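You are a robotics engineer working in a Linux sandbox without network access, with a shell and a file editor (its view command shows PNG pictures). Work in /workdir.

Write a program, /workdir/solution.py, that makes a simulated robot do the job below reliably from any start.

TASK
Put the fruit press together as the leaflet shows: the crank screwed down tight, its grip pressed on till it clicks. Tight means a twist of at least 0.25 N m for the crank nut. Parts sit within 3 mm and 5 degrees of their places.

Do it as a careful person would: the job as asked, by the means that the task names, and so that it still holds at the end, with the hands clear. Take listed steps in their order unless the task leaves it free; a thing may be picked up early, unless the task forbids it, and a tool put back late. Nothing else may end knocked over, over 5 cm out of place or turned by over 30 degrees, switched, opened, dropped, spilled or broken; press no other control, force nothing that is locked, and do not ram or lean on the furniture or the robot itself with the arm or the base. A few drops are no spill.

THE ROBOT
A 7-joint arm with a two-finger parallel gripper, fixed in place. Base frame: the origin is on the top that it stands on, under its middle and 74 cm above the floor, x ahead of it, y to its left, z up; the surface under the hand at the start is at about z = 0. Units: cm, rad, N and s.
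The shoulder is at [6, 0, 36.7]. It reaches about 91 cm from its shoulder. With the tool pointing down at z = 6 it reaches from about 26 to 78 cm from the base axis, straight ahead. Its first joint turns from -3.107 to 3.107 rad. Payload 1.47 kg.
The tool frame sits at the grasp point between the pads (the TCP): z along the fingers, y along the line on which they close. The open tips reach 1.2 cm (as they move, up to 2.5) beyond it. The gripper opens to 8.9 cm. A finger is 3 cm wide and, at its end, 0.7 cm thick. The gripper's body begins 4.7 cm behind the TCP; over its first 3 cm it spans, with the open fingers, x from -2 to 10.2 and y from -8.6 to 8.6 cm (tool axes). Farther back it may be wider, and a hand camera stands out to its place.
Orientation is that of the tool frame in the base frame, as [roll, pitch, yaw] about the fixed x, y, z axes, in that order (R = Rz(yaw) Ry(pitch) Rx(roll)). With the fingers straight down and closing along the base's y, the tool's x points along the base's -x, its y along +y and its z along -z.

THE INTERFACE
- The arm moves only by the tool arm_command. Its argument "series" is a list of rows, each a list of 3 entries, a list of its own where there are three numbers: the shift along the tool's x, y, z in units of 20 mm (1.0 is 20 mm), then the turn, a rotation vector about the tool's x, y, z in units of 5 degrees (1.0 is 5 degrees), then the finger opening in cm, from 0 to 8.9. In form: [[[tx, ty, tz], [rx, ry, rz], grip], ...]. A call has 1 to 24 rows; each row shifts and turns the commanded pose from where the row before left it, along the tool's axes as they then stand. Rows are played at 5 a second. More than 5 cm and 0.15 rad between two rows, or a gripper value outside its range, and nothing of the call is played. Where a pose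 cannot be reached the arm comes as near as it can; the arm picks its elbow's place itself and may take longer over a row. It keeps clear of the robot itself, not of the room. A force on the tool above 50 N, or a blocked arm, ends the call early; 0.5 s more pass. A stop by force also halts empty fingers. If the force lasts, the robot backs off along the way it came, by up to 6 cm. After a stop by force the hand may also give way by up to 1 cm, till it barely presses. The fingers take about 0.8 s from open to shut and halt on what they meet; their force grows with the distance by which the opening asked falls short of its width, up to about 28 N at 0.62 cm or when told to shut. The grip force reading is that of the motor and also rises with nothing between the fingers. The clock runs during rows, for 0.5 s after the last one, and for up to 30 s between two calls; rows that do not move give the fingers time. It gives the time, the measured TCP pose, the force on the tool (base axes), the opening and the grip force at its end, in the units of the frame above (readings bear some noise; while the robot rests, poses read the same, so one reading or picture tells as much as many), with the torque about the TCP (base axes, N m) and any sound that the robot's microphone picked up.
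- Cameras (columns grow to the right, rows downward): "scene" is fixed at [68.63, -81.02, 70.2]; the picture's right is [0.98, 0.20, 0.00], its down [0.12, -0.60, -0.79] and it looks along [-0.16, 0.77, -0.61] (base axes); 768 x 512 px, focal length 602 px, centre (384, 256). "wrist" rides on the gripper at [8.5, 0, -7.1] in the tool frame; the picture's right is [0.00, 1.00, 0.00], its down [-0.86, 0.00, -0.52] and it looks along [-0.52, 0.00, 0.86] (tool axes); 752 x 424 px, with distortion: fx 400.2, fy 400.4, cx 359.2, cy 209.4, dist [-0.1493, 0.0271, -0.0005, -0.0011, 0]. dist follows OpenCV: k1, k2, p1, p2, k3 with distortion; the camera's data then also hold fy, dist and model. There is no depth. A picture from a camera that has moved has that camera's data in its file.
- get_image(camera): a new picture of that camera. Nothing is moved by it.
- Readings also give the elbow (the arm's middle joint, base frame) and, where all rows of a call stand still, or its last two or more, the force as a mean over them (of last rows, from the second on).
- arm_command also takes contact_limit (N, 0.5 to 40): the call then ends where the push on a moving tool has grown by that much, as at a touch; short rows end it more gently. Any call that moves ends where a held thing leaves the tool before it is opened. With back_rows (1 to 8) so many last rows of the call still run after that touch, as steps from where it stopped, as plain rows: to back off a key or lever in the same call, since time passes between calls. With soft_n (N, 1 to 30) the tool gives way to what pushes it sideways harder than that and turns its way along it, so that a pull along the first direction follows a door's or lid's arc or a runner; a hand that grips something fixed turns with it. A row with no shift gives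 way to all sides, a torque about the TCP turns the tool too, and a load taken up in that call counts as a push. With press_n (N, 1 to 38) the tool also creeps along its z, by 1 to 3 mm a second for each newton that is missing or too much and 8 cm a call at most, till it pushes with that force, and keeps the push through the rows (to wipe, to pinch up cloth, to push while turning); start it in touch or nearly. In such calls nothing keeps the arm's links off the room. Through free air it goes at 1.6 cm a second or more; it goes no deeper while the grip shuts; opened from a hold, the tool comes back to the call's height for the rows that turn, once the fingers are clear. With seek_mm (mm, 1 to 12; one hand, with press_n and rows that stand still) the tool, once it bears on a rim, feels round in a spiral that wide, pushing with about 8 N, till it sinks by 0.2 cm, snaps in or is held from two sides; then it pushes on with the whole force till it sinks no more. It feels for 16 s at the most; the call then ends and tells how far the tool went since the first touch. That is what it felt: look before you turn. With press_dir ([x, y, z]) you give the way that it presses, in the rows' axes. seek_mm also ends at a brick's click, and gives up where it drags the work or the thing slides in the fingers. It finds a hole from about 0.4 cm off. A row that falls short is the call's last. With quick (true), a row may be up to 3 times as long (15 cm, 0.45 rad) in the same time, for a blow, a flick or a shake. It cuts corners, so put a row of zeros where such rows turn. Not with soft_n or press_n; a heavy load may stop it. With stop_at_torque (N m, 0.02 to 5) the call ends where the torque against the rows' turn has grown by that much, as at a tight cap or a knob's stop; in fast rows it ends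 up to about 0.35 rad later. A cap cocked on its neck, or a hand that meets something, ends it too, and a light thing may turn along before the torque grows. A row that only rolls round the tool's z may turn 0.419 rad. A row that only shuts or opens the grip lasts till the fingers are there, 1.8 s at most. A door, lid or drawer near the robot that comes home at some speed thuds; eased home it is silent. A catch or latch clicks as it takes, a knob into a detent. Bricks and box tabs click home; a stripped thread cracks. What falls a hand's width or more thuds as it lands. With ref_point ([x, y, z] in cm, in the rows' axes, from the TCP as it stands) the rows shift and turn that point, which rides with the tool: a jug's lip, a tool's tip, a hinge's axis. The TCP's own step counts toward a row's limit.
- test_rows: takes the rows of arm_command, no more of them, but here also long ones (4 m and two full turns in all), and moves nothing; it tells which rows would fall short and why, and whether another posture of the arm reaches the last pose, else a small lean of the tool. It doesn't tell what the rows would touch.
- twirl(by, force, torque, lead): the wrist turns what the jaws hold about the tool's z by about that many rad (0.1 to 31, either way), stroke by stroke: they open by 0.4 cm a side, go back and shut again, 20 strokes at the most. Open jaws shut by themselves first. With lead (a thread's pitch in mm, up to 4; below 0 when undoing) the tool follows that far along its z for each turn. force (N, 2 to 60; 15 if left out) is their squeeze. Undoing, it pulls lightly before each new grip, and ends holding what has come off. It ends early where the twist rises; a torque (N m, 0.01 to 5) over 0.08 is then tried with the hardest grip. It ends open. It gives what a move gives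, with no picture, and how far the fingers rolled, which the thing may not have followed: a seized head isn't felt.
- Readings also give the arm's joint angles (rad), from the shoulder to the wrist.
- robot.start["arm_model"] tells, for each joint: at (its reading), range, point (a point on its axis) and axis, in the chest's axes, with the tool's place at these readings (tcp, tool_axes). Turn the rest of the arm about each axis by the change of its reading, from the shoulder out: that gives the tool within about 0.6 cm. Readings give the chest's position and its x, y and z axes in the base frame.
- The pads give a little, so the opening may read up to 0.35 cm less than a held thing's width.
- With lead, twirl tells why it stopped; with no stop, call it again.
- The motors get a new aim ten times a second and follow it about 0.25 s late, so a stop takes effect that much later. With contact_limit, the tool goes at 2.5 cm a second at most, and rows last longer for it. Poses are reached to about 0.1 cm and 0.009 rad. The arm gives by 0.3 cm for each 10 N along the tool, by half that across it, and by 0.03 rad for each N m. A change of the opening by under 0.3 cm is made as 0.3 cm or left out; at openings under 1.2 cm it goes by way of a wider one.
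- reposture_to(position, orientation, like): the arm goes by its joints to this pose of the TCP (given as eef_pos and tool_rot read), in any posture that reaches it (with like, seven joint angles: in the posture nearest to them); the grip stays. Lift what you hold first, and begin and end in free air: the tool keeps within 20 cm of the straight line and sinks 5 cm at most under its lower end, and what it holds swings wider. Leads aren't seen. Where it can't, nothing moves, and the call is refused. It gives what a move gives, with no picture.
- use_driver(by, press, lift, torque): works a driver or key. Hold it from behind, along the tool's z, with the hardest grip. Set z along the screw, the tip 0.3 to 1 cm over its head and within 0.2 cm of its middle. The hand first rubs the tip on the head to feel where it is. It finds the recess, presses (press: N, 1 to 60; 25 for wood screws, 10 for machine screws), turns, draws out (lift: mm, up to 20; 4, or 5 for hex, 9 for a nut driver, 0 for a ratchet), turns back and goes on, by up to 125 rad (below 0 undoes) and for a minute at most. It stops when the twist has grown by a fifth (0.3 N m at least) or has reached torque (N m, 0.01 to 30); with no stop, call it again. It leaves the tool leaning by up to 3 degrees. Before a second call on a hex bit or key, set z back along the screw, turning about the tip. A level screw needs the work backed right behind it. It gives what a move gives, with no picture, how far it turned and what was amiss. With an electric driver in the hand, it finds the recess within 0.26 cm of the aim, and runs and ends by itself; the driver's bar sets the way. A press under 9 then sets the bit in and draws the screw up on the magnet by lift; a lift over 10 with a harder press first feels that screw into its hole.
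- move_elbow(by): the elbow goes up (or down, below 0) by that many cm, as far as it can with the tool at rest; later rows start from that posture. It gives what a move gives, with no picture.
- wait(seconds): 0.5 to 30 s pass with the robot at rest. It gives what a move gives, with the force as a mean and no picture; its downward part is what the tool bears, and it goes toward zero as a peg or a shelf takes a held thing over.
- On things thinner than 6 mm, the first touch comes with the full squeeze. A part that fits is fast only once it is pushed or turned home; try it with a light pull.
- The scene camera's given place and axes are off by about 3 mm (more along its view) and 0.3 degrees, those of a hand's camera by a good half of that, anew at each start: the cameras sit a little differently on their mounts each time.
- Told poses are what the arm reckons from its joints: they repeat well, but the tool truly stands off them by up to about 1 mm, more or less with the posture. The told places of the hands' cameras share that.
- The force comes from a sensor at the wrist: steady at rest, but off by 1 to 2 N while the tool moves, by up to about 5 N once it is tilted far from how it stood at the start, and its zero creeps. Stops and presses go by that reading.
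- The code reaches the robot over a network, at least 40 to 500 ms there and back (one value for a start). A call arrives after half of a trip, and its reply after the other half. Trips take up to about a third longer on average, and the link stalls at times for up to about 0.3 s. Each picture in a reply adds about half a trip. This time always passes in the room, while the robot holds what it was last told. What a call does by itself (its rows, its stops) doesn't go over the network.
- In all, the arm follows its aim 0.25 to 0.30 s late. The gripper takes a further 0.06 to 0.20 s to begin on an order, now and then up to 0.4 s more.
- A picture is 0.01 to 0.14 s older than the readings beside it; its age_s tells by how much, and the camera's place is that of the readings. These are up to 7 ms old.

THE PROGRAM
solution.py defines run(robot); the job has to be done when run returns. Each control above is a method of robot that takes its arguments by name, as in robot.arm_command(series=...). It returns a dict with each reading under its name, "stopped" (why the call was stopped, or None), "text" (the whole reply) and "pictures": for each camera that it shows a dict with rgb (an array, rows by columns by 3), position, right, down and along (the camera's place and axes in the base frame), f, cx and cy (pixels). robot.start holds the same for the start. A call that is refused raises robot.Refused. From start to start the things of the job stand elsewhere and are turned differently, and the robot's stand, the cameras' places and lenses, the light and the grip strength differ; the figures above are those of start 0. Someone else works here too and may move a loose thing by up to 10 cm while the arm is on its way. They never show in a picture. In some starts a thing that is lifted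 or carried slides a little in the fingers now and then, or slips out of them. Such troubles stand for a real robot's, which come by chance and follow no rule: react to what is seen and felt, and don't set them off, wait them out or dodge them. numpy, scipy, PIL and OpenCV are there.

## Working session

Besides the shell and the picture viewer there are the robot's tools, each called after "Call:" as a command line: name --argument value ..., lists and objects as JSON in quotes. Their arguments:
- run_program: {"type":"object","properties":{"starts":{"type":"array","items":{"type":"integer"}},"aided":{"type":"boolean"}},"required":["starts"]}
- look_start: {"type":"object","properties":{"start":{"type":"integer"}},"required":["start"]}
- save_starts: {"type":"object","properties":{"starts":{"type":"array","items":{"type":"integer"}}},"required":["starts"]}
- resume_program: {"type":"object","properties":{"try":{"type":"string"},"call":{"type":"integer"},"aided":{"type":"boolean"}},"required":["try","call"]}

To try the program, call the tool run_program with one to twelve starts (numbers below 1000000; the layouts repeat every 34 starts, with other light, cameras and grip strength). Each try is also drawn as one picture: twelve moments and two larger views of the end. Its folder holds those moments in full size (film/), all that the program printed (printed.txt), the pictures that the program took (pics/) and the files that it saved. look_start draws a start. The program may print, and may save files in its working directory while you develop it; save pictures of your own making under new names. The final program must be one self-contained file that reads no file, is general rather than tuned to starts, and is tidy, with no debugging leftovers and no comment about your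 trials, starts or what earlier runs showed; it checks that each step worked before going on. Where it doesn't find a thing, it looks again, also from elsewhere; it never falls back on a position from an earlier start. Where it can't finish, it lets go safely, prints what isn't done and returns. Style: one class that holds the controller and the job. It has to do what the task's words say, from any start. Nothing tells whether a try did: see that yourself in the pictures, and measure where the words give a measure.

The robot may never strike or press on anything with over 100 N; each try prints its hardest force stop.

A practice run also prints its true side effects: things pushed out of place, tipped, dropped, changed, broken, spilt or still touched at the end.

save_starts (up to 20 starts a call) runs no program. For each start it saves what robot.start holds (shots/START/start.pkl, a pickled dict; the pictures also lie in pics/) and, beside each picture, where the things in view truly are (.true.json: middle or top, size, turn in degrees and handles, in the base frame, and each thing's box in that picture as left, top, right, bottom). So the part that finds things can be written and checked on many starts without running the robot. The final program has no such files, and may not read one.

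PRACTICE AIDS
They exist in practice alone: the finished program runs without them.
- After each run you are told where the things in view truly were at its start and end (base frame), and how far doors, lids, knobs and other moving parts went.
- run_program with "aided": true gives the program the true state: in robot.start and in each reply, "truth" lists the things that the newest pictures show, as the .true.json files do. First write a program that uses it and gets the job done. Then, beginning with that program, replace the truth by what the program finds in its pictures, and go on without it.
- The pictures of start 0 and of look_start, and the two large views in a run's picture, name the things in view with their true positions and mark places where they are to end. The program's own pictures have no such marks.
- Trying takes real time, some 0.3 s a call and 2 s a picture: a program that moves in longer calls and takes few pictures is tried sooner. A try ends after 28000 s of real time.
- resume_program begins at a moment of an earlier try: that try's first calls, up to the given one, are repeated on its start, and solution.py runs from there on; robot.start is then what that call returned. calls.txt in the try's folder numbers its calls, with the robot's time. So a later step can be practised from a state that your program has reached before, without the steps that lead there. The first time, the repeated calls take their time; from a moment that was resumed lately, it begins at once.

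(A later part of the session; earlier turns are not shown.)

```bash
cd /workdir && cat src/42_search.py src/44_board.py src/60_motion.py
```

```text
# ------------------------------------------------------------------------------------------------ searching

CELL = 0.4


def edge_map(view, colour):
    """For each of eight directions, how far each pixel is from an edge of that direction next to the colour."""
    key = ("edges", colour)
    if key not in view.maps:
        light = cv2.GaussianBlur(view.light, (0, 0), 0.8)
        tones = (light @ TONES) / (light.mean(2, keepdims=True) + np.float32(0.15))
        tones[..., 0] = np.log(light.mean(2) + 0.15)
        slopes = np.stack([cv2.Sobel(tones, cv2.CV_32F, *order) / 8 for order in ((1, 0), (0, 1))])
        slopes = np.take_along_axis(slopes, (slopes ** 2).sum(0).argmax(2)[None, ..., None], 3)[..., 0]
        edges = cv2.Canny(*(slopes * 5000).astype(np.int16), 40, 80, L2gradient=True) > 0
        if colour:
            edges &= cv2.dilate(colour_mask(view, colour), np.ones((7, 7))) > 0.5
        sector = np.arctan2(slopes[0], -slopes[1]) * 8 / np.pi
        view.maps[key] = np.stack([cv2.distanceTransform(np.uint8(~edges | (np.abs((sector - k + 4) % 8 - 4) > 0.9)),
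                                                         cv2.DIST_L2, 3) for k in range(8)])
    return view.maps[key]


def edge_merit(model, frames, views, colour, tolerance):
    """For each of many frames, the share of a shape's edges that the pictures show within a tolerance."""
    index = spread_out(model.points, 72)
    frames, local = frames.astype(np.float32), model.points[index].astype(np.float32)
    ends = apply(frames, np.vstack([local, local + 0.1 * model.tangents[index]]).astype(np.float32))
    total, whole = 0, 0.3 * len(index) / 4
    for view in views:
        sight = unit(apply(inverse(frames), view.frame[None, :3, 3]) - local)
        f1, f2 = np.einsum("npk,pk->np", sight, model.n1[index]), np.einsum("npk,pk->np", sight, model.n2[index])
        weight = np.where((f1 * f2 < 0) | (~model.crease[index] & (np.abs(f1 + f2) < 0.4)), 1,
                          0.4 * (model.crease[index] & (np.minimum(f1, f2) > 0.2)))
        pixels, depth = project(view, ends)
        pixels, along, depth = pixels[:, :len(index)], pixels[:, len(index):] - pixels[:, :len(index)], depth[:, :len(index)]
        weight = weight * in_picture(view, pixels, depth)
        u, v = (np.clip(np.rint(pixels[..., k]), 0, view.rgb.shape[1 - k] - 1).astype(int) for k in (0, 1))
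        sector = np.rint(np.arctan2(along[..., 1], along[..., 0]) * 8 / np.pi).astype(int) % 8
        gaps = edge_map(view, colour)[sector, v, u] / (1 + tolerance * view.focal[0] / np.maximum(depth, 1))
        total, whole = total + (weight * np.exp(-gaps ** 2)).sum(1), whole + weight.sum(1)
    return total / whole


def occupancy(views, colour, low, counts, solid_things):
    """For each cell of a box, how surely the pictures agree that something of the colour is in it."""
    points = (low + CELL * grid(*map(np.arange, counts))).astype(np.float32)
    members = np.array([look_up(view, cv2.dilate(colour_mask(view, colour), np.ones((3, 3))), points) for view in views])
    some = np.flatnonzero(np.nansum(members, 0) > 1.2)
    members, cells = members[:, some], np.zeros(len(points), np.float32)
    for row, view in zip(members, views):
        for solids, frame in view.screens:
            row[hidden(points[some], view.frame[:3, 3], solids, frame)] = np.nan
    if len(some):
        cells[some] = (np.nansum(members, 0) / (np.isfinite(members).sum(0) + 0.25)) ** 3
        cells[some] *= distances(points[some], solid_things) > -0.1
    return cells.reshape(counts)


def distinct(part, frames, merit, size, count):
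    """The best frames, but only one of those that lie within about size of each other."""
    axes = frames[:, :3, 0 if part is PARTS["nut"] else 2]
    middles = apply(frames, np.array([part.middle, part.core.mean(0)]))
    keys = np.rint(np.hstack([middles.reshape(-1, 6), axes * np.roll(axes, 1, 1) * part.reach, axes ** 2 * part.reach / 2]) / size)
    order = np.argsort(-merit)
    _, first = np.unique(keys[order] @ 97.0 ** np.arange(12) % 1e15 + keys[order] @ np.sqrt(np.arange(2, 14)), return_index=True)
    return frames[order[np.sort(first)][:count]]


def propose(part, views, low, high, solid_things, count, random):
    """Rough frames at which a part may lie within a box: those that fill the colour's space and match its edges."""
    counts = np.ceil((high - low) / CELL).astype(int)
    border = int(2 * part.reach / CELL) + 3
    cells = np.pad(occupancy(views, part.colour, low, counts, solid_things), border)
    origin, strides = low - border * CELL, np.array(cells.strides) // cells.itemsize
    anchors = np.argwhere(cells > 0.3)
    anchors = anchors[random.permutation(len(anchors))[:8000]]
    frames, fills, cells, starts = [], [], cells.ravel(), anchors @ strides
    for rot in part.rests:
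        offsets = np.rint((part.core - part.core[0]) @ rot.T / CELL).astype(int) @ strides
        fill = cells[starts[:, None] + offsets].mean(1)
        good = np.flatnonzero(fill > 0.3)
        frames.append(pose(origin + CELL * anchors[good] - rot @ part.core[0], rot))
        fills.append(fill[good] + random.uniform(0, 0.05, len(good)))
    frames = np.concatenate(frames)
    if not len(frames):
        return frames
    frames = distinct(part, frames, np.concatenate(fills), 1.0, 150 * count)
    for tolerance, size, keep, copies in ((0.4, 1.5, 20, 5), (0.28, 1.5, 8, 8), (0.18, 2.0, 4, 12), (0.12, 2.0, 2, 0)):
        fill = cells[np.clip(np.rint((apply(frames, part.core) - origin) / CELL).astype(int) @ strides, 0, len(cells) - 1)]
        merit = np.sqrt(fill.mean(1)) * edge_merit(part.shape, frames, views, part.colour, tolerance)
        frames = distinct(part, frames, merit, size, keep * count)
        steps = random.normal(0, 0.6 * tolerance, (copies * len(frames), 6)) * ([1] * 3 + [1.5 / part.reach] * 3)
        if copies:
            middles = np.repeat(frames, copies, 0) @ pose(part.middle)
            frames = np.concatenate([frames, nudged(middles, steps) @ pose(-part.middle)])
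    return frames


def screens_of(things):
    return [(PARTS[thing.kind].shape.solids, thing.frame) for thing in things if thing.kind != "ring"]


def middle(thing):
    return apply(thing.frame, PARTS[thing.kind].middle[None])[0]


def bulk_of(things):
    return sum((placed(PARTS[thing.kind].bulk, thing.frame) for thing in things), [])


def quality(part, frame, views, screens=()):
    """From 0 to 1, how well the pictures bear out a part at a frame; less if little of it is in sight."""
    share, found = support(part.shape, frame, views, part.colour, screens).T
    return (share * found).sum() / (share.sum() + 0.1)


def overlap(part, frame, obstacles):
    return (distances(apply(frame, part.core), obstacles) < 0).mean()


def detect(kind, views, low, high, solid_things, others, count, random):
    """Up to count parts of a kind within a box, the surest first. Others are parts that are known to be there."""
    part, found = PARTS[kind], []
    taken = solid_things + bulk_of(others)
    for _ in range(3):
        screens, before = screens_of(others + found), len(found)
        frames = propose(part, views, low, high, taken, 3 + 2 * (count - before), random)
        frames = [fit(part.shape, frame, views, part.colour, (5, 4, 3, 2, 2, 1.5), screens=screens) for frame in frames]
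        scored = [(quality(part, frame, views, screens), frame) for frame in frames]
        scored.sort(key=lambda pair: -pair[0])
        for score, frame in scored:
            if score > max(0.5, scored[0][0] - 0.2) and len(found) < count and overlap(part, frame, taken) < 0.12:
                found.append(Record(kind=kind, frame=frame, quality=score, failures=0))
                taken = taken + placed(part.bulk, frame)
        if len(found) in (before, count):
            break
    return found


def find_pan(views):
    """Roughly where the pan's axis meets the table, from its red disc; None if no picture shows it."""
    disc = np.vstack([lathe([(r, SLOT_TOP)], count) for r, count in ((1.5, 6), (3.5, 12), (6, 12), (8.5, 16))])
    places = grid(np.arange(-60, 90), np.arange(-80, 80), [0])
    reds = np.max([look_up(view, colour_mask(view, "red"), places[:, None] + disc, 0).mean(1) for view in views], 0)
    best = (reds > reds.max() - 0.02) & (norm(places - places[reds.argmax()]) < 4)
    return places[best].mean(0) if reds.max() > 0.8 else None


def paleness(frames, rim, outward, views):
    """For each frame, how much paler the pictures are just inside a rim than just outside it."""
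    merit = 0
    for view in views:
        logs = np.log(cv2.GaussianBlur(view.light, (0, 0), 1.5) + 0.02)
        inner, outer = (look_up(view, 2 * logs[..., 1] - logs[..., 0], apply(frames, rim + k * outward)) for k in (-1, 1))
        merit = merit + np.nan_to_num(np.clip(inner - outer, -0.3, 0.3)).mean(1)
    return merit


def best_fit(model, frames, merit, views, screens=()):
    """Fits a level shape from the most promising frames. Gives the best result and how well its edges match."""
    hold = stiffness(np.array([2, 2, 0.1]), np.array([0.005, 0.005, 0.2]))
    fits = [fit(model, frame, views, None, (10, 8, 6, 4, 3, 2), (frame, hold), screens)
            for frame in frames[np.argsort(-merit)[:5]]]
    found = [support(model, frame, views, None, screens, 3).prod(1).max() for frame in fits]
    return fits[np.argmax(found)], max(found)


def find_board(pan, views):
    """The board's frame. It lies about the pan, with the spout's side toward the robot."""
    guesses = grid((-1.5, 0, 1.5), (-1.5, 0, 1.5), np.arange(0, 360, 1.5) * DEG)
    frames = pose(pan + guesses * [1, 1, 0], spin(guesses[:, 2], 2))
    frames = frames[apply(inverse(frames), SHOULDER[None])[:, 0, 1] < 0]
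    sides = [(grid(spaced(-40, 40, 3), [y], [1]), way * Y) for y, way in zip(BOARD_BOX[1], (-1, 1))]
    sides += [(grid([x], spaced(-11, 16, 3), [1]), way * X) for x, way in zip(BOARD_BOX[0], (-1, 1))]
    rim, outward = np.vstack([s for s, _ in sides]), np.vstack([way + 0 * s for s, way in sides])
    return best_fit(BOARD, frames, paleness(frames, rim, 2 * outward, views), views, [(PAN_SOLIDS, pose(pan))])


def find_leaflet(board, views):
    """The leaflet's frame. It stands behind the board."""
    guesses = grid(np.arange(-45, 45.1, 1.5), np.arange(16, 32.1, 1.0), np.arange(-20, 21, 5) * DEG)
    frames = board @ pose(guesses * [1, 1, 0], spin(guesses[:, 2], 2))
    rim = spread_out(LEAFLET.points, 40)
    outward = np.cross(LEAFLET.tangents[rim], LEAFLET.n1[rim])
    return best_fit(LEAFLET, frames, paleness(frames, LEAFLET.points[rim], outward, views), views)


def fit_pan(board, view):
    """The pan's frame as one close picture shows it, and how well its edges match."""
    steps = grid(spaced(-1.5, 1.5, 0.25), spaced(-1.5, 1.5, 0.25), (-0.4, 0, 0.4), [0], [0], (-0.03, 0, 0.03))
    frames = nudged(board, steps)
    frame = frames[edge_merit(PAN, frames, [view], None, 0.2).argmax()]
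    frame = fit(PAN, frame, [view], windows=(5, 4, 3, 2, 2, 1.5))
    return frame, support(PAN, frame, [view])[0, 1]


def calibrate(board, cameras, pans):
    """The board's frame and the error of the camera's mount that make the pan stand still in all pictures."""
    marks = np.vstack([lathe([(7, SLOT_TOP)], 4), [[0, 0, SPINDLE_TOP]]])
    seen = apply(inverse(cameras) @ pans, marks)

    def frames(values):
        return nudged(board, values[:6] * [1, 1, 1, 0, 0, 1]), nudged(np.eye(4), values[6:])

    def misses(values):
        frame, error = frames(values)
        return np.concatenate([(apply(cameras @ error, seen) - apply(frame, marks)).ravel() / 0.1, [frame[2, 3] / 0.03],
                               values[3:5], values[6:9] / 0.2, values[9:] / 0.003])

    board = pose(board[:3, 3], spin(np.arctan2(board[1, 0], board[0, 0]), 2))
    return frames(least_squares(misses, np.zeros(12), loss="soft_l1", f_scale=1.5).x)


def board_colour(spots, views):
    """The colour of the bare board, from spots on it of which some are covered or shaded."""
    colours = []
    for view in views:
        pixels, depth = project(view, spots)
        colours.append(sample(view.light, pixels)[in_picture(view, pixels, depth)])
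    colours = np.concatenate(colours)
    greenness = np.log((colours[:, 1] + 0.02) / (colours[:, 0] + 0.02))
    colours = colours[(greenness > np.percentile(greenness, 40)) & (colours[:, 1] > np.percentile(colours[:, 1], 45))]
    return np.median(colours, 0)


# ------------------------------------------------------------------------------------------------ the job

ABOVE_PARTS = [block((-200, 200), (-200, 200), (-50, 13))]
ABOVE_ALL = [block((-200, 200), (-200, 200), (-50, 24))]
AIR = 2.5
ARM_MARGIN = 1.0
STAND_OFF = 5.0


class PressBuilder:
    """Moves the arm, looks through the cameras and builds the press."""

    def __init__(self, robot):
        self.robot = robot
        self.note(robot.start)
        self.aim, self.opening = self.tool, WIDE_OPEN
        self.mount = inverse(self.tool) @ make_view(robot.start["pictures"]["wrist"]).frame
        self.corrections = {"wrist": np.eye(4), "scene": np.eye(4)}
        self.whites = {}
        self.random = np.random.default_rng(0)
        self.board = self.leaflet = self.held = None
        self.room = ABOVE_ALL + STAND
        self.loose, self.built = [], []

    # Moving

    def note(self, reply):
        self.tool = pose(reply["eef_pos"], Rotation.from_euler("xyz", reply["tool_rot"]).as_matrix())
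        self.joints = np.array(reply["joint angles"], float)
        self.force, self.moment = np.array(reply["wrist_force"], float), np.array(reply["moment"], float)
        self.width, self.stopped, self.reply = reply["gripper_width"], reply.get("stopped"), reply["text"]

    def play(self, goals, **options):
        """Takes the tool through closely spaced poses. Tells whether it got to the last without a stop."""
        for first in range(0, len(goals), 24):
            rows = []
            for goal in goals[first:first + 24]:
                step, self.aim = inverse(self.aim) @ goal, goal
                rows.append([(step[:3, 3] / 2).tolist(), (to_vector(step[:3, :3]) / DEG / 5).tolist(), float(self.opening)])
            self.note(self.robot.arm_command(series=rows, **options))
            miss = difference(self.tool, self.aim)
            if self.stopped or "press_n" in options or "soft_n" in options or norm(miss[:3]) > 1.5:
                self.aim = self.tool
                return not self.stopped
        return True

    def line(self, goal, step=2.0, turn=0.1, **options):
        return self.play(between(self.aim, goal, step, turn), **options)

    def shift(self, vector, step=2.0, **options):
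        return self.line(shifted(self.aim, vector), step, **options)

    def rest(self, rows=3, **options):
        return self.play([self.aim] * rows, **options)

    def fingers(self, opening):
        self.opening = float(np.clip(opening, 0, WIDE_OPEN))
        self.rest(1)

    def obstacles(self, without=None):
        return self.room + bulk_of(self.built) + swollen(bulk_of(thing for thing in self.loose if thing is not without), 0.12)

    def airspace(self):
        """What a move through free air has to stay away from."""
        press = [] if self.board is None else placed([drum(6.0, (0, SPINDLE_TOP))], self.board)
        return self.room + ABOVE_PARTS + press + bulk_of(self.built)

    def cloud(self):
        """Balls around the hand and what it holds."""
        if self.held is None:
            return rough_hand_balls(self.opening)
        return np.vstack([rough_hand_balls(self.width), balls(apply(self.held.in_hand, PARTS[self.held.kind].skin), 0.2)])

    def leeway(self, joints, cloud, obstacles):
        return np.minimum(arm_clearance(joints, cloud, obstacles), clearance(cloud, tool_pose(joints), obstacles))

    def choose_postures(self, tool, cloud, obstacles, margin, near=None):
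        """The postures for a tool pose that keep the arm clear, with their costs, the best first."""
        joints = postures(tool)
        if not len(joints):
            return joints, np.zeros(0)
        gaps = arm_clearance(joints, cloud, obstacles)
        costs = (awkwardness(joints) + 0.15 * np.maximum(5 - gaps, 0)
                 + 0.12 * norm(joints - (self.joints if near is None else near)))
        order = [k for k in np.argsort(costs) if gaps[k] > margin]
        return joints[order], costs[order]

    def find_route(self, goal):
        """Postures between which the joints can move evenly from here to the goal, or None."""
        cloud, obstacles, start = self.cloud(), self.airspace(), self.joints
        slack = np.minimum(self.leeway(np.array([start, goal]), cloud, obstacles) - 0.3, AIR)

        def free(a, b):
            path = np.linspace(a, b, int(np.abs(b - a).max() / 0.07) + 3)
            needed = np.minimum(slack[0] + 2 * norm(path - start), slack[1] + 2 * norm(path - goal))
            return all((self.leeway(path[k::3], cloud, obstacles) > np.minimum(needed[k::3], AIR)).all() for k in range(3))

        if free(start, goal):
            return [goal]
        for spread in (0.3, 0.7):
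            vias = start + self.random.uniform(0, 1, (200, 1)) * (goal - start) + self.random.normal(0, spread, (200, 7))
            vias = vias[(joint_room(vias) > 0.15) & (vias[:, 3] > 0.4)]
            vias = vias[self.leeway(vias, cloud, obstacles) > AIR + 1.5]
            firsts, lasts = [], []
            for via in vias[np.argsort(norm(vias - start) + norm(vias - goal))][:40]:
                ahead, behind = free(start, via), free(via, goal)
                if ahead and behind:
                    return [via, goal]
                firsts, lasts = firsts + [via] * ahead, lasts + [via] * behind
            pairs = sorted(((a, b) for a in firsts for b in lasts),
                           key=lambda pair: norm(np.diff([start, *pair, goal], axis=0)).sum())
            for a, b in pairs[:40]:
                if free(a, b):
                    return [a, b, goal]
        return None

    def headroom(self, tool, cloud):
        """How far the tool has to rise from a pose to be in free air."""
        rises = np.arange(0, 36, 1.0)
        gaps = clearance(cloud, shifted(tool + 0 * rises[:, None, None], rises[:, None] * Z), self.airspace())
        return rises[(gaps > min(AIR + 0.3, gaps.max() - 0.01)).argmax()]

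    def reposture(self, joints, tool):
        """Goes to a nearby posture and its tool pose: by the joints or, if that is refused, by the same way in rows."""
        try:
            self.note(self.robot.reposture_to(position=tool[:3, 3].tolist(), like=joints.tolist(),
                                              orientation=Rotation.from_matrix(tool[:3, :3]).as_euler("xyz").tolist()))
        except self.robot.Refused:
            way = [self.aim, *tool_pose(np.linspace(self.joints, joints, 7)[1:-1]), tool]
            return self.play(sum((between(a, b, 3.0, 0.12) for a, b in zip(way, way[1:])), []))
        self.aim = self.tool if self.stopped else tool
        return not self.stopped

    def travel(self, goal, tool):
        """Goes through free air to a posture and its tool pose."""
        rise = self.headroom(self.tool, self.cloud())
        if rise > 0 and self.board is not None:
            self.shift(rise * Z, 3.0)
        route = self.find_route(goal)
        for stop in route or []:
            for joints in np.linspace(self.joints, stop, int(np.abs(stop - self.joints).max() / 1.0) + 2)[1:]:
                if not self.reposture(joints, tool if np.allclose(joints, goal) else tool_pose(joints)):
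                    return False
        return route is not None

    def go(self, tool):
        """Goes to a tool pose in free air, in any good posture."""
        cloud, obstacles = self.cloud(), self.airspace()
        if clearance(cloud, tool, obstacles) < AIR:
            return False
        joints, _ = self.choose_postures(tool, cloud, obstacles, AIR)
        return len(joints) > 0 and self.travel(joints[0], tool)
```

```bash
cd /workdir && cat src/62_looking.py src/63_finding.py src/64_planning.py
```

```text
    # Looking

    def snap(self, camera="wrist"):
        return self.develop(camera, self.robot.get_image(camera=camera)["pictures"][camera])

    def develop(self, camera, picture):
        view = make_view(picture)
        view.tool = view.frame @ inverse(self.mount) if camera == "wrist" else self.tool
        view.camera, view.told = camera, view.frame
        view.hand = (finger_solids(self.width), view.tool)
        return self.update(view)

    def update(self, view):
        """Brings a view in line with what is known about its camera and about the room."""
        view.frame = view.told @ self.corrections[view.camera]
        view.white, view.maps = self.whites.get(view.camera, view.white), {}
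        view.screens = [view.hand, (STAND_SOLIDS, np.eye(4))]
        view.screens += [] if self.board is None else [(PAN_SOLIDS + BOARD.solids[1:], self.board)]
        view.screens += [] if self.leaflet is None else [(LEAFLET_SOLIDS, self.leaflet)]
        return view

    def viewpoints(self, target, distance):
        """Tool poses from which the hand's camera sees a point, its lines of sight, and how unhandy each is."""
        azimuth, elevation, roll = (grid(np.arange(0, 360, 30), (84, 70, 58, 45, 32), np.arange(-135, 181, 45)) * DEG).T
        along = heading(azimuth) * np.cos(elevation)[:, None] - Z * np.sin(elevation)[:, None]
        down = heading(azimuth) * np.sin(elevation)[:, None] + Z * np.cos(elevation)[:, None]
        rots = np.stack([np.cross(down, along), down, along], 2) @ spin(roll, 2) @ spin(-0.08, 0)
        tools = pose(target - distance * along, rots) @ inverse(self.mount)
        rays = target - along[:, None] * np.linspace(3, distance, 16)[:, None]
        blocked = distances(rays, self.room[1:]).min(1) < 0.5
        costs = (unhandiness(tools) + 0.15 * norm(tools[:, :3, 0] - self.tool[:3, 0])
                 + 1.5 * np.maximum(50 * DEG - elevation, 0) + 4 * blocked)
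        keep = clearance(self.cloud(), tools, self.airspace()) > AIR
        return tools[keep], along[keep], costs[keep]

    def look(self, target, distance, count=1, earlier=()):
        """Pictures of a point from sides that differ from each other and from those of earlier pictures."""
        views = []
        options = [self.viewpoints(target, distance + farther) for farther in (0, 7, 15)]
        tools, along, costs = (np.concatenate(column) for column in zip(*options))
        costs += 0.06 * (norm((tools @ self.mount)[:, :3, 3] - target) - distance)
        for _ in range(count):
            sights = [unit(target - view.frame[:3, 3]) for view in [*earlier, *views]]
            alike = sum(2.5 * np.exp(-(norm(along - sight) / 0.6) ** 2) for sight in sights)
            for k in np.argsort(costs + alike)[:150]:
                costs[k] = np.inf
                if self.go(tools[k]):
                    views.append(self.snap())
                    break
        return views

    def on_board(self, x, y, z=0.0):
        return apply(self.board, np.array([[x, y, z]], float))[0]

    def furnish(self):
        self.room = TABLE + STAND + placed(BOARD_BULK + PAN_BULK + SURROUNDINGS, self.board)
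        if self.leaflet is None:
            self.room += placed([block((-60, 60), (18, 40), (0, 27))], self.board)
        else:
            self.room += placed(LEAFLET_BULK, self.leaflet)

    def find_workplace(self):
        """Finds the board, the pan and the leaflet, and measures how the cameras really sit."""
        views = [self.develop(camera, picture) for camera, picture in self.robot.start["pictures"].items()]
        self.shift((max(44 - self.tool[2, 3], 0)) * Z)
        pan, first = find_pan(views), self.joints
        for turn in (0.6, -0.6, 1.2, -1.2):
            joints = first + turn * np.eye(7)[0]
            if pan is None and self.travel(joints, tool_pose(joints)):
                views = [self.snap("scene"), self.snap()]
                pan = find_pan(views)
        if pan is None:
            return False
        for _ in range(3):
            views += self.look(pan, 48, 1, views) + [self.snap("scene")]
            self.board, found = find_board(pan, views)
            if found > 0.7:
                break
        else:
            return False
        self.furnish()
        return self.measure_pan(views) and self.measure_leaflet(views)

    def measure_pan(self, views):
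        close = self.look(self.on_board(0, 0, 7), 26, 5)
        for view in close:
            view.screens = [view.hand]
        fits = [(view.told, *fit_pan(self.board, view)) for view in close]
        fits = [(camera, pan) for camera, pan, found in fits if found > 0.75]
        if len(fits) < 3:
            return False
        self.board, self.corrections["wrist"] = calibrate(self.board, *np.swapaxes(fits, 0, 1))
        spots = apply(self.board, grid(spaced(-41, 41, 1), spaced(-12, 17, 1), [BOARD_TOP]))
        spots = spots[norm(spots - self.board[:3, 3]) > 13]
        for camera in self.corrections:
            self.whites[camera] = board_colour(spots, [view for view in views + close if view.camera == camera])
        self.furnish()
        return True

    def measure_leaflet(self, views):
        views = [self.update(view) for view in views]
        for attempt in range(4):
            leaflet, found = find_leaflet(self.board, views)
            if attempt and found > 0.7:
                self.leaflet = leaflet
                self.furnish()
                break
            views += self.look(apply(leaflet, np.array([[0, 4, 10]]))[0], 45, 1, views[-attempt:] if attempt else [])
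        return True

    # Keeping track of the parts

    def missing(self, kind):
        return PARTS[kind].count - sum(thing.kind == kind for thing in self.loose + self.built + [self.held] if thing)

    def remeasure(self, thing, views, windows=(6, 4, 3, 2, 2, 1.5)):
        """Fits a known thing to new pictures. Gives its frame and, per picture, how much is in sight and found."""
        part = PARTS[thing.kind]
        screens = screens_of(other for other in self.loose + self.built if other is not thing)
        frame = fit(part.shape, thing.frame, views, part.colour, windows, (thing.frame, stiffness(0.5, 0.15)), screens)
        return frame, support(part.shape, frame, views, part.colour, screens).T

    def take_stock(self, centre, radius, views):
        """Measures the loose things near a point anew, forgets those that are gone and looks for missing ones."""
        for thing in [thing for thing in self.loose if norm(middle(thing) - centre) < radius]:
            frame, (share, found) = self.remeasure(thing, views)
            if share.sum() > 0.8:
                thing.frame, thing.quality = frame, share @ found / (share.sum() + 0.1)
                if thing.quality < 0.55:
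                    self.forget(thing)
        low, high = np.append(centre[:2] - radius, 0.2), np.append(centre[:2] + radius, 17)
        for kind in PARTS:
            if self.missing(kind) > 0:
                self.loose += detect(kind, views, low, high, self.room + swollen(STAND, 1.0), self.loose + self.built,
                                     self.missing(kind), self.random)

    def forget(self, thing):
        self.loose = [other for other in self.loose if other is not thing]

    def inspect(self, centre, radius, distance, count):
        views = self.look(centre, distance, count)
        if len(views) > 1:
            self.take_stock(centre, radius, views)
        return views

    def survey(self):
        self.inspect(self.on_board(28, 2, 2), 27, 38, 3)
        self.inspect(self.on_board(-26, 4, 2), 29, 38, 4)

    def search(self, kind):
        """Looks over the whole table, region by region, till a further loose part of a kind turns up."""
        known = sum(thing.kind == kind for thing in self.loose)
        regions = [(-18, -4), (-36, 12), (-18, 14), (-36, -6), (0, -14), (0, 10), (-52, 2), (-26, -22), (-30, 28)]
        sides = (1, -1) if kind in ("stave", "washer", "grip") else (-1, 1)
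        for side, (x, y) in ((side, region) for side in sides for region in regions):
            self.inspect(self.on_board(side * x, y, 2), 16, 30, 3)
            if sum(thing.kind == kind for thing in self.loose) > known:
                return True
        return False

    # Planning

    def rate(self, frames, grasps, widths, obstacles):
        """All grasps on a part at all frames: the tool's poses, the openings to come and go with, and the costs,
        which are infinite where the hand has no room."""
        tools = frames[:, None] @ grasps
        costs, openings = unhandiness(tools), np.zeros(tools.shape[:2])
        costs[norm(tools[..., :3, 3] - HAND_LENGTH * tools[..., :3, 2] - SHOULDER) > 78] = np.inf
        for width in np.unique(widths):
            left = np.nonzero((widths == width) & np.isfinite(costs))
            for gap, penalty in ((0, None), (2.2, 0.0), (1.4, 0.3), (0.8, 1.0)):
                if not len(left[0]):
                    break
                room = np.minimum(clearance(finger_balls(width + gap), tools[left], obstacles, 1.0),
                                  clearance(body_balls(width + gap), tools[left], obstacles, 1.5) - 0.2)
                fits = tuple(index[room > 0.04] for index in left)
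                if gap:
                    openings[fits] = width + gap
                    costs[fits] += penalty + 0.5 * ramp(room[room > 0.04], 0.3, 0)
                left = tuple(index[room <= 0.04] for index in left) if gap else fits
        return tools, openings, np.where(openings > 0, costs, np.inf)

    def plan_visit(self, part, frame, tool, opening, obstacles, picking):
        """How to get to a grasp and away again: the empty hand moves along its fingers, the full one straight up
        or down. Gives the posture to begin in and the poses on the way, or None."""
        empty = rough_hand_balls(opening)
        full = np.vstack([empty, balls(apply(inverse(tool) @ frame, part.skin), 0.2)])
        back = tool @ pose(-STAND_OFF * Z)
        over, above = shifted(back, self.headroom(back, empty) * Z), shifted(tool, self.headroom(tool, full) * Z)
        way = np.concatenate([np.linspace(a, b, 6)[1:] for a, b in ((tool, back), (back, over))])
        if clearance(hand_balls(opening), way, obstacles, 1.0).min() < 0.04:
            return None
        if clearance(body_balls(opening), np.linspace(tool, above, 10), obstacles, 1.0).min() < 0.1:
            return None
        joints, costs = self.choose_postures(tool, empty, obstacles, ARM_MARGIN)
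        for _ in range(3):
            if not len(joints):
                break
            legs = [follow(joints[0], above), follow(joints[0], back)]
            legs.append(None if legs[1] is None else follow(legs[1][-1], over))
            if (all(leg is not None for leg in legs)
                    and arm_clearance(np.concatenate(legs), empty, obstacles).min() > ARM_MARGIN
                    and arm_clearance(np.array([legs[0][-1], legs[2][-1]]), full, self.airspace()).min() > 1.0):
                return Record(frame=frame, tool=tool, opening=opening, back=back, cost=costs[0],
                              start=over if picking else above, joints=legs[2 if picking else 0][-1])
            unlike = norm(joints - joints[0]) > 0.7
            joints, costs = joints[unlike], costs[unlike]
        return None

    def best_visit(self, part, frames, rated, obstacles, picking):
        """The cheapest way to use one grasp at any of the frames, or None."""
        tools, openings, costs = rated
        best = None
        for k in np.argsort(costs)[:12]:
            if not np.isfinite(costs[k]) or (best is not None and costs[k] > best.rating + 0.3):
                break
            visit = self.plan_visit(part, frames[k], tools[k], openings[k], obstacles, picking)
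            if visit is not None:
                visit.rating, visit.cost = costs[k], costs[k] + 0.5 * visit.cost
                best = visit if best is None or visit.cost < best.cost else best
        return best

    def plan_transfer(self, thing, goals, usable=None):
        """The cheapest grasp that takes a thing from where it is to one of the goals, or None."""
        part, obstacles = PARTS[thing.kind], self.obstacles(thing)
        frames = thing.frame @ part.likenesses
        index = np.arange(len(part.grasps)) if usable is None else np.flatnonzero(usable)
        picks = self.rate(frames, part.grasps[index], part.widths[index], obstacles)
        some = np.isfinite(picks[2]).any(0)
        index, picks = index[some], [column[:, some] for column in picks]
        if not len(index) or not len(goals):
            return None
        puts = self.rate(goals, part.grasps[index], part.widths[index], obstacles)
        ratings, best = part.costs[index] + picks[2].min(0) + puts[2].min(0), None
        for k in np.argsort(ratings)[:25]:
            if not np.isfinite(ratings[k]) or (best is not None and ratings[k] > best.rating + 0.5):
                break
            pick = self.best_visit(part, frames, [column[:, k] for column in picks], obstacles, True)
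            put = pick and self.best_visit(part, goals, [column[:, k] for column in puts], obstacles, False)
            if put and (best is None or part.costs[index[k]] + pick.cost + put.cost < best.cost):
                best = Record(thing=thing, pick=pick, put=put, goals=goals, grasp=index[k], rating=ratings[k],
                              cost=part.costs[index[k]] + pick.cost + put.cost)
        return best

    def free_spots(self, thing, count=3):
        """Level places with room around them, at a handy distance from the arm."""
        spots = grid(np.arange(-54, 54.1, 2), np.arange(-26, 20.1, 2), [0])
        edge = np.maximum(np.abs(spots[:, 0]) - BOARD_BOX[0][1], np.abs(spots[:, 1] - np.mean(BOARD_BOX[1])) - 16)
        spots[:, 2] = np.where(edge < 0, BOARD_TOP, 0)
        spots = apply(self.board, spots)
        size = PARTS[thing.kind].reach
        others = [o for o in self.obstacles(thing) if o.frame[2, 3] + (np.abs(o.frame[2, :3]) @ o.size) > BOARD_TOP + 0.3
                  or o.size.max() < 20]
        room = distances(spots * [1, 1, 0] + 2 * Z, others, 20.0) - size
        costs = (np.abs(norm((spots - SHOULDER)[:, :2]) - 42) / 10) ** 2 + 0.4 * np.maximum(9 - room, 0) + 0.3 * (edge > 0)
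        costs[(np.abs(edge) < size + 1.5) | (room < 1.5)] = np.inf
        out = []
        for _ in range(count):
            if np.isfinite(costs.min()):
                out.append(spots[costs.argmin()])
                costs[norm(spots - out[-1]) < 8] = np.inf
        return np.array(out).reshape(-1, 3)

    def stave_goals(self, slots):
        """The frames of a stave that stands in any of the slots."""
        return (self.board @ slots[:, None] @ pose(STAVE_BODY / 2 * Z) @ PARTS["stave"].likenesses).reshape(-1, 4, 4)

    def resting_places(self, thing):
        """Where a thing can be put for a new grasp, the best first: frames, and how deep it sinks in there."""
        part = PARTS[thing.kind]
        if thing.kind == "stave":
            goals = self.stave_goals(np.concatenate([RACK_SLOTS, PAN_SLOTS]))
            others = bulk_of(other for other in self.loose + self.built if other is not thing)
            yield goals[clearance(balls(np.vstack([part.skin, part.core]), 0), goals, others) > 0.3], TENON
        spots = pose(self.free_spots(thing))
        for stance in part.stances:
            yield (spots[:, None] @ around(16) @ stance).reshape(-1, 4, 4), 0.0
```

```bash
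cd /workdir && cat src/66_handling.py src/70_job.py src/99_run.py dev/spy.py dev/e1.py dev/show.sh dev/lib.py
```

```text
    # Taking and putting

    def creep(self, goal, limit=4.0, step=0.2):
        """Goes to a pose in short steps and stops at a touch. Tells how far from the pose the tool is left."""
        self.line(goal, step, contact_limit=limit)
        return norm(goal[:3, 3] - self.tool[:3, 3]) if self.stopped else 0.0

    def withdraw(self, distance=STAND_OFF):
        self.line(self.aim @ pose(-distance * Z), 1.0, contact_limit=12)

    def take(self, plan, views):
        """Grasps a thing as planned and lifts it. Tells whether it is in the fingers."""
        thing, part, visit = plan.thing, PARTS[plan.thing.kind], plan.pick
        thing.frame, grasp, width = visit.frame, part.grasps[plan.grasp], part.widths[plan.grasp]
        self.fingers(visit.opening)
        if not (self.travel(visit.joints, visit.start) and self.line(visit.back, 1.5)):
            return False
        frame, (share, found) = self.remeasure(thing, views + [self.snap()], (4, 3, 2, 2, 1.5))
        if share[-1] > 0.2 and found[-1] < 0.5:
            return False
        thing.frame = frame
        tool = shifted(visit.tool, middle(thing) - apply(visit.tool @ inverse(grasp), part.middle[None])[0])
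        self.line(tool @ pose(-3 * Z), 1.0)
        if self.creep(tool @ pose(-0.8 * Z), step=0.4) > 0 or self.creep(tool, step=0.16) > 0.35:
            self.line(visit.back, 1.0)
            return False
        if self.stopped:
            self.shift(0.15 * Z)
        self.fingers(width - 0.9)
        if not -0.55 < self.width - width < 0.3:
            self.fingers(visit.opening)
            self.line(visit.back, 1.0)
            return False
        self.forget(thing)
        self.held = Record(kind=thing.kind, in_hand=inverse(grasp), width=self.width)
        self.shift(3 * Z, 0.5, contact_limit=15)
        self.shift(self.headroom(self.aim, self.cloud()) * Z)
        return self.measure_held()

    def holding(self):
        return self.held is not None and self.width > max(self.held.width - 0.55, self.opening + 0.15)

    def measure_held(self, view=None):
        """Measures how the held thing sits between the fingers. Tells whether it is there and was found."""
        if not self.holding():
            return False
        held, part, view = self.held, PARTS[self.held.kind], view or self.snap()
        screens, centre = screens_of(self.built), pose(view.tool[:3, 3] + view.tool[:3, 2] * (tip_reach(self.width) - 1))
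        local = inverse(view.tool @ held.in_hand) @ centre
        best = None
        for spread in (1, 6):
            frame = view.tool @ held.in_hand
            if spread > 1:
                steps = grid(spaced(-1.5, 1.5, 0.25), [0], spaced(-1, 2, 0.25), [0], spaced(-0.9, 0.9, 0.04), [0])
                steps = (steps.reshape(-1, 2, 3) @ view.tool[:3, :3].T).reshape(-1, 6)
                frames = nudged(centre, steps) @ inverse(local)
                frame = frames[edge_merit(part.shape, frames, [view], part.colour, 0.1).argmax()]
            hold = stiffness(np.array([0.1 * spread, 0.05, 0.1 * spread]), np.array([0.015, 0.04 * spread, 0.015]), view.tool[:3, :3])
            frame = fit(part.shape, frame, [view], part.colour, (8, 6, 4, 3, 2, 2, 1.5),
                        (frame, about(hold, centre[:3, 3] - frame[:3, 3])), screens)
            found = support(part.shape, frame, [view], part.colour, screens)[0, 1]
            best = (found, frame) if best is None or found > best[0] + 0.08 else best
            if found > 0.75:
                break
        held.quality = best[0]
        if held.quality > 0.5:
            held.in_hand = inverse(view.tool) @ best[1]
        return held.quality > 0.5

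    def plan_put(self, goals):
        part, obstacles = PARTS[self.held.kind], self.obstacles()
        rated = self.rate(goals, inverse(self.held.in_hand)[None], np.array([self.held.width + 0.15]), obstacles)
        return self.best_visit(part, goals, [column[:, 0] for column in rated], obstacles, False)

    def hold_at(self, frame):
        """The tool pose that brings the held thing to a frame."""
        return frame @ inverse(self.held.in_hand)

    def bring_over(self, goals, height):
        """Carries the held thing to a height over the handiest of the goals. Gives that visit, or None."""
        for _ in range(3):
            visit = self.plan_put(goals)
            if visit is None or not (self.travel(visit.joints, visit.start) and self.measure_held()):
                return None
            if norm(difference(self.hold_at(visit.frame), visit.tool) * [1, 1, 1, 8, 8, 8]) < 0.8:
                self.line(self.hold_at(shifted(visit.frame, (height + 1.5) * Z)), 1.5)
                self.line(self.hold_at(shifted(visit.frame, height * Z)), 0.5)
                return visit if self.measure_held() else None
        return None

    def let_go(self, visit):
        """Opens the fingers and takes the hand away. Gives the thing as it is thought to stand."""
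        thing = Record(kind=self.held.kind, frame=self.tool @ self.held.in_hand, quality=1.0, failures=0)
        self.held = None
        self.fingers(visit.opening)
        self.withdraw()
        return thing

    def set_down(self, goals, mouth):
        """Sets the held thing down at one of the goals, to be taken again later."""
        visit = self.bring_over(goals, mouth + 0.8)
        if visit is None or (mouth and not self.insert(visit.frame, mouth)):
            return False
        if not mouth:
            self.sink(visit.frame, -0.6, 2.5, 0.08)
        self.loose.append(self.let_go(visit))
        return True

    def height_over(self, frame):
        return (self.tool @ self.held.in_hand)[2, 3] - frame[2, 3]

    def sink(self, seat, height, limit, step):
        """Lowers the held thing straight down to a height over its seat, or till it is held back."""
        self.creep(shifted(self.aim, (height + seat[2, 3] - (self.aim @ self.held.in_hand)[2, 3]) * Z), limit, step)

    def give_way(self, force, moment):
        """Presses on a little, then shifts and turns the held thing the way its seat pushes it.
        Force and moment are the readings without that push."""
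        self.shift(-0.2 * Z)
        self.rest()
        frame = self.aim @ self.held.in_hand
        points = apply(frame, PARTS[self.held.kind].skin)
        foot = pose(np.append(frame[:2, 3], points[:, 2].min()))
        push = self.force - force
        twist = self.moment - moment - np.cross(foot[:3, 3] - self.tool[:3, 3], push) / 100
        step = np.concatenate([np.clip(0.04 * push, -0.15, 0.15) * [1, 1, 0] + 0.2 * Z, np.clip(0.08 * twist, -0.025, 0.025)])
        self.line(nudged(foot, step) @ inverse(foot) @ self.aim)

    def insert(self, seat, mouth):
        """Lowers the held thing into its seat, which it meets at the mouth's height. Tells whether it got there."""
        self.line(self.hold_at(shifted(seat, (mouth + 0.35) * Z)), 0.5)
        self.rest()
        force, moment, sought = self.force, self.moment, False
        self.sink(seat, max(mouth - 0.8, -0.3), 3.0, 0.1)
        for attempt in range(7):
            if self.height_over(seat) > 1.2 and not self.stopped:
                self.sink(seat, 0.8, 7.0, 0.4)
            if self.height_over(seat) > 0.15:
                self.sink(seat, max(self.height_over(seat) - 1.3, -0.35), 7.0 + attempt, 0.12)
            height = self.height_over(seat)
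            if not self.holding() or height < 0.15 + 0.04 * attempt:
                return self.holding()
            if self.stopped and height > mouth - 0.3:
                if sought:
                    return False
                self.rest(press_n=6, seek_mm=4, press_dir=(-self.tool[2, :3]).tolist())
                sought = True
            elif self.stopped:
                self.give_way(force, moment)
        return False

    # Building

    def covered(self, thing):
        """Whether another loose thing lies on it."""
        rising = apply(thing.frame, PARTS[thing.kind].core) + np.arange(0.6, 3.1, 0.3)[:, None, None] * Z
        return distances(rising, bulk_of(other for other in self.loose if other is not thing)).min() < 0

    def candidates(self, kind):
        """The loose things of a kind, those that are easiest to take first."""
        things = [thing for thing in self.loose if thing.kind == kind]
        return sorted(things, key=lambda thing: 3 * self.covered(thing) - 2 * thing.quality - 0.1 * middle(thing)[2]
                      + 1.5 * thing.failures)

    def fetch(self, kind, goals):
        """Takes a part in a grasp that fits one of the goals, or else moves one so that the next try can."""
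        if not self.candidates(kind) and not self.search(kind):
            return False
        first = self.candidates(kind)[0]
        centre = middle(first)
        views = self.inspect(centre, 12, 25, 2 if first.quality > 0.75 and not first.failures else 3)
        first.failures += 1
        near = [thing for thing in self.candidates(kind) if norm(middle(thing) - centre) < 9 and thing.quality > 0.6]
        near = [thing for thing in near if not self.covered(thing)] or near
        for thing in near:
            plan = self.plan_transfer(thing, goals)
            if plan:
                return self.take(plan, views)
        for thing in near:
            for places, mouth in self.resting_places(thing):
                plan = self.plan_transfer(thing, places)
                if plan:
                    if self.take(plan, views):
                        self.set_down(places, mouth)
                    return False
        return False

    def put_aside(self):
        """Empties the hand: sets down what it holds, or opens it if that is gone."""
        if self.holding():
            self.shift(self.headroom(self.aim, self.cloud()) * Z, 1.0, contact_limit=15)
            for places, mouth in self.resting_places(self.held):
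                if self.holding() and len(places) and self.set_down(places, mouth):
                    return
        if self.held is not None and not self.holding():
            self.held = None

    def seated(self, thing, seat, views):
        """Whether the pictures show a thing in its seat."""
        thing.frame = seat
        frame, (share, found) = self.remeasure(thing, views)
        thing.frame, thing.quality = frame, share @ found / (share.sum() + 1e-6)
        return (share.sum() > 0.2 and thing.quality > 0.6 and norm(frame[:3, 3] - seat[:3, 3]) < 0.25
                and angle_between(frame[:3, 2], seat[:3, 2]) < 4 * DEG)

    def fit_part(self, kind, goals, mouth):
        """Puts a part in its seat; the goals are the frames at which it sits there."""
        for _ in range(5):
            if self.holding() or self.fetch(kind, goals):
                visit = self.bring_over(goals, mouth + 0.8)
                if visit and self.insert(visit.frame, mouth):
                    thing = self.let_go(visit)
                    if self.seated(thing, visit.frame, [self.snap()]) or self.seated(thing, visit.frame, self.look(middle(thing), 25, 2)):
                        self.built.append(thing)
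                        return True
            self.put_aside()
        return False



def run(robot):
    PressBuilder(robot).build()
import pickle,time,os,functools
np.set_printoptions(precision=2,suppress=True,linewidth=200)
_print=print; _log=open('log.txt','w',buffering=1)
def log(*a): _print(*a,file=_log)
class Spy:
    def __init__(s,r): s.r=r; s.start=r.start; s.Refused=r.Refused; s.n=0; s.truth=None; s.pics=0; s.clock=0
    def __getattr__(s,n):
        f=getattr(s.r,n)
        def g(**k):
            s.n+=1
            try: out=f(**k)
            except s.r.Refused as e: s.n-=1; log("   REFUSED",s.n,n,{a:np.round(b,2) for a,b in k.items() if a!='series'},str(e)[:200]); raise
            s.clock=out.get('clock',s.clock)
            if out.get('truth'): s.truth=out['truth']
            if n=='get_image': s.pics+=1
            if out.get('stopped') or 'press_n' in k or 'soft_n' in k or n=='twirl' or 'sound' in out.get('text','').lower():
                extra=[l[:110] for l in out['text'].split('\n') if not l.startswith(('clock','eef_pos','tool_rot','wrist_force','moment','gripper_width','grasp_force','joint','elbow','chest','mean force','stopped','truth'))]
                if not('contact_limit' in k and 'changed by as much' in str(out.get('stopped'))) or extra: log('   call',s.n,n,{a:b for a,b in k.items() if a in('contact_limit','press_n','soft_n','seek_mm','stop_at_torque','by')},'F',np.array(out['wrist_force']),'M',np.array(out['moment']),'w',out['gripper_width'],'|',str(out.get('stopped'))[:90],'|',extra[:3])
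            if n=='reposture_to':
                d=np.abs(np.array(out['joint angles'])-k['like']).max()
                if d>.3 and abs(k['like'][1])>.1: log('   posture off',s.n,np.array(k['like']),np.array(out['joint angles']))
            return out
        return g
def brief(x,b):
    if isinstance(x,Record):
        if hasattr(x,'pick'): return 'plan(%s g%d w%.1f c%.1f tilt %.0f/%.0f open %.1f/%.1f)'%(x.thing.kind,x.grasp,PARTS[x.thing.kind].widths[x.grasp],x.cost,angle_between(x.pick.tool[:3,2],-Z)/DEG,angle_between(x.put.tool[:3,2],-Z)/DEG,x.pick.opening,x.put.opening)
        if hasattr(x,'kind') and hasattr(x,'frame'): return '%s%s t%.0f q%.2f'%(x.kind,apply(inverse(b.board),middle(x)[None])[0],angle_between(x.frame[:3,2],Z)/DEG,getattr(x,'quality',0))
        if hasattr(x,'back'): return 'visit(tilt %.0f open %.1f)'%(angle_between(x.tool[:3,2],-Z)/DEG,x.opening)
        return 'rec'
    if isinstance(x,np.ndarray): return str(x) if x.size<7 else 'arr'
    if isinstance(x,(list,tuple)): return '[%d]'%len(x)
    return '%.2f'%x if isinstance(x,float) else str(x)
_depth=[0]
def trace(name,after=None):
    f=getattr(PressBuilder,name)
    @functools.wraps(f)
    def g(b,*a,**k):
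        t=time.process_time(); n=b.robot.n; old=b.held and b.held.in_hand; _depth[0]+=1
        try: out=f(b,*a,**k)
        finally: _depth[0]-=1
        log(' '*_depth[0]+'%s(%s) -> %s [calls %d-%d pic %d cpu %.0f]'%(name,', '.join(brief(x,b) for x in a),brief(out,b),n+1,b.robot.n,b.robot.pics,time.process_time()-t),after(b,old) if after else '')
        return out
    setattr(PressBuilder,name,g)
def held_info(b,old):
    if b.held is None: return 'nothing held'
    d=difference(b.held.in_hand,old) if old is not None else np.zeros(6)
    return 'q%.2f w%.2f moved %s %s'%(getattr(b.held,'quality',0),b.width,d[:3],d[3:]/DEG)
def where(b,old):
    if b.held is None: return ''
    f=inverse(b.board)@b.tool@b.held.in_hand
    return 'at %s F %s'%(f[:3,3],b.force)
def stock(b,old): return '' if not hasattr(b,'_stock') else b._stock
def save_state(b,tag):
    pickle.dump({k:v for k,v in b.__dict__.items() if k!='robot'},open('state_%s_%d.pkl'%(tag,b.robot.n),'wb'))
def load_state(robot,path):
    b=PressBuilder.__new__(PressBuilder); b.__dict__.update(pickle.load(open(path,'rb'))); b.robot=Spy(robot); return b
for _n in ('take','plan_transfer','bring_over','let_go','set_down','inspect','search','fit_part','put_aside'): trace(_n)
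trace('measure_held',held_info); trace('sink',where); trace('insert',where)
_seated=PressBuilder.seated
def seated(b,thing,seat,views):
    o=_seated(b,thing,seat,views); d=difference(inverse(seat)@thing.frame,np.eye(4)); log(' '*_depth[0],'seated',o,len(views),d[:3],d[3:]/DEG,'q%.2f'%thing.quality); return o
PressBuilder.seated=seated
_rest=PressBuilder.rest
def rest(b,rows=3,**k):
    o=_rest(b,rows,**k)
    if rows>1: log(' '*_depth[0],'rest',where(b,None),b.moment)
    return o
PressBuilder.rest=rest
def run(robot):
    S=int(os.getcwd().split('start')[-1])
    b=PressBuilder(Spy(robot)); b.find_workplace(); b.survey()
    for x in b.loose: log(brief(x,b))
    save_state(b,'survey')
    if S%2==0:
        for k in range(8):
            for _ in range(1):
                if not b.fit_part('stave',b.stave_goals(PAN_SLOTS[k:k+1]),1.5): return
            save_state(b,'k%d'%k)
        b.fit_part('ring',b.board@pose((0,0,13.92))@around(8),1.5); save_state(b,'ring')
    else:
        z=4.0
        for kind,h in (('plunger',11.2),('spacer',3),('washer',.8),('nut',2.5)):
            goals=b.board@pose((0,0,z))@around(24); mouth=SPINDLE_TOP-z
            for _ in range(3):
                if b.holding() or b.fetch(kind,goals): break
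            if not b.holding(): return
            v=b.bring_over(goals,mouth+.8)
            if v is None: return
            save_state(b,'over_'+kind)
            b.insert(v.frame,mouth)
            if kind=='nut': save_state(b,'nut_on'); b.snap(); b.snap('scene'); return
            y=b.let_go(v); vs=b.look(b.on_board(0,0,z+h),25,2); b.seated(y,y.frame,vs); b.built.append(y); z=y.frame[2,3]+h; log('TOP',kind,z,brief(y,b)); save_state(b,kind)
#!/bin/bash
# show.sh run pattern-to-drop
sed 's/  */ /g; s/\[calls/[c/; s/ pic [0-9]* cpu/ cpu/; s/arr, //; s/, arr//; s/(arr)//; s/ -> None / /; s/plan(//' /workdir/runs/$1/log.txt
import glob,os,pickle,sys,time,json
sys.path.insert(0,'/workdir/dev')
from tile import tile
_src=''.join(open(_f).read() for _f in sorted(glob.glob('/workdir/src/[0-9]*.py'))); open('/tmp/whole.py','w').write(_src)
exec(compile(_src,'/tmp/whole.py','exec'),globals())
np.set_printoptions(precision=3,suppress=True,linewidth=170)
def oldview(path):
    g,p,r=pickle.load(open(path+'.pkl','rb')); v=make_view(list(g['pictures'].values())[0])
    v.tool=pose(p,Rotation.from_euler('xyz',r).as_matrix()); return v
def draw(view,items,scale=2,crop=True,screens=(),pad=25):
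    im=cv2.resize(view.rgb[:,:,::-1],None,fx=scale,fy=scale,interpolation=cv2.INTER_CUBIC); im=(255*(im/255.)**.75).astype(np.uint8); allp=[]
    for m,T in items:
        e=visible_edges(m,T,view,screens); allp.append(e.pixels)
        for p,c in zip((e.pixels+.5)*scale-.5,e.contour): cv2.circle(im,(int(p[0]*16),int(p[1]*16)),12,(0,255,0) if c else (255,255,0),-1,cv2.LINE_AA,4)
    allp=np.concatenate(allp) if allp else []
    if crop and len(allp):
        lo=np.maximum((allp.min(0)-pad)*scale,0).astype(int); hi=((allp.max(0)+pad)*scale).astype(int); im=im[lo[1]:hi[1],lo[0]:hi[0]]
    return im
def picview(path):
    j=json.load(open(path[:-4]+'.json')); j=j.get('camera',j) if 'position' not in j else j
    j['rgb']=cv2.imread(path)[:,:,::-1].copy(); return make_view(j)
def load_survey(path):
    d=pickle.load(open(path,'rb'))
    for v in d['views']:
        v.rgb=cv2.imdecode(v.rgb,1); v.light=cv2.GaussianBlur(v.rgb.astype(np.float32)/255,(0,0),.7); v.maps={}; v.grain=np.median(norm((v.light[::4,2:]-v.light[::4,:-2])@TONES))/2
    return d
NAMES={'oak stave':'stave','slotted ring':'ring','pressing plunger':'plunger','spacer block':'spacer','thrust washer':'washer','crank nut':'nut','crank grip':'grip'}
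def truth_of(s):
    T=json.load(open(f'/workdir/shots/{s%34}/pics/000_scene.true.json'))['things']; W=json.load(open(f'/workdir/shots/{s%34}/pics/000_wrist.true.json'))['things']
    T+=[w for w in W if not any(t['centre']==w['centre'] for t in T)]
    return [Record(kind=NAMES[t['name']],centre=np.array(t['centre']),yaw=t['yaw'],tilt=t['tilt']) for t in T if t['name'] in NAMES]
def room_of(D):
    r=TABLE+STAND+placed(BOARD_BULK+PAN_BULK+SURROUNDINGS,D['board'])
    return r+(placed(LEAFLET_BULK,D['leaflet']) if D['leaflet'] is not None else [])
```

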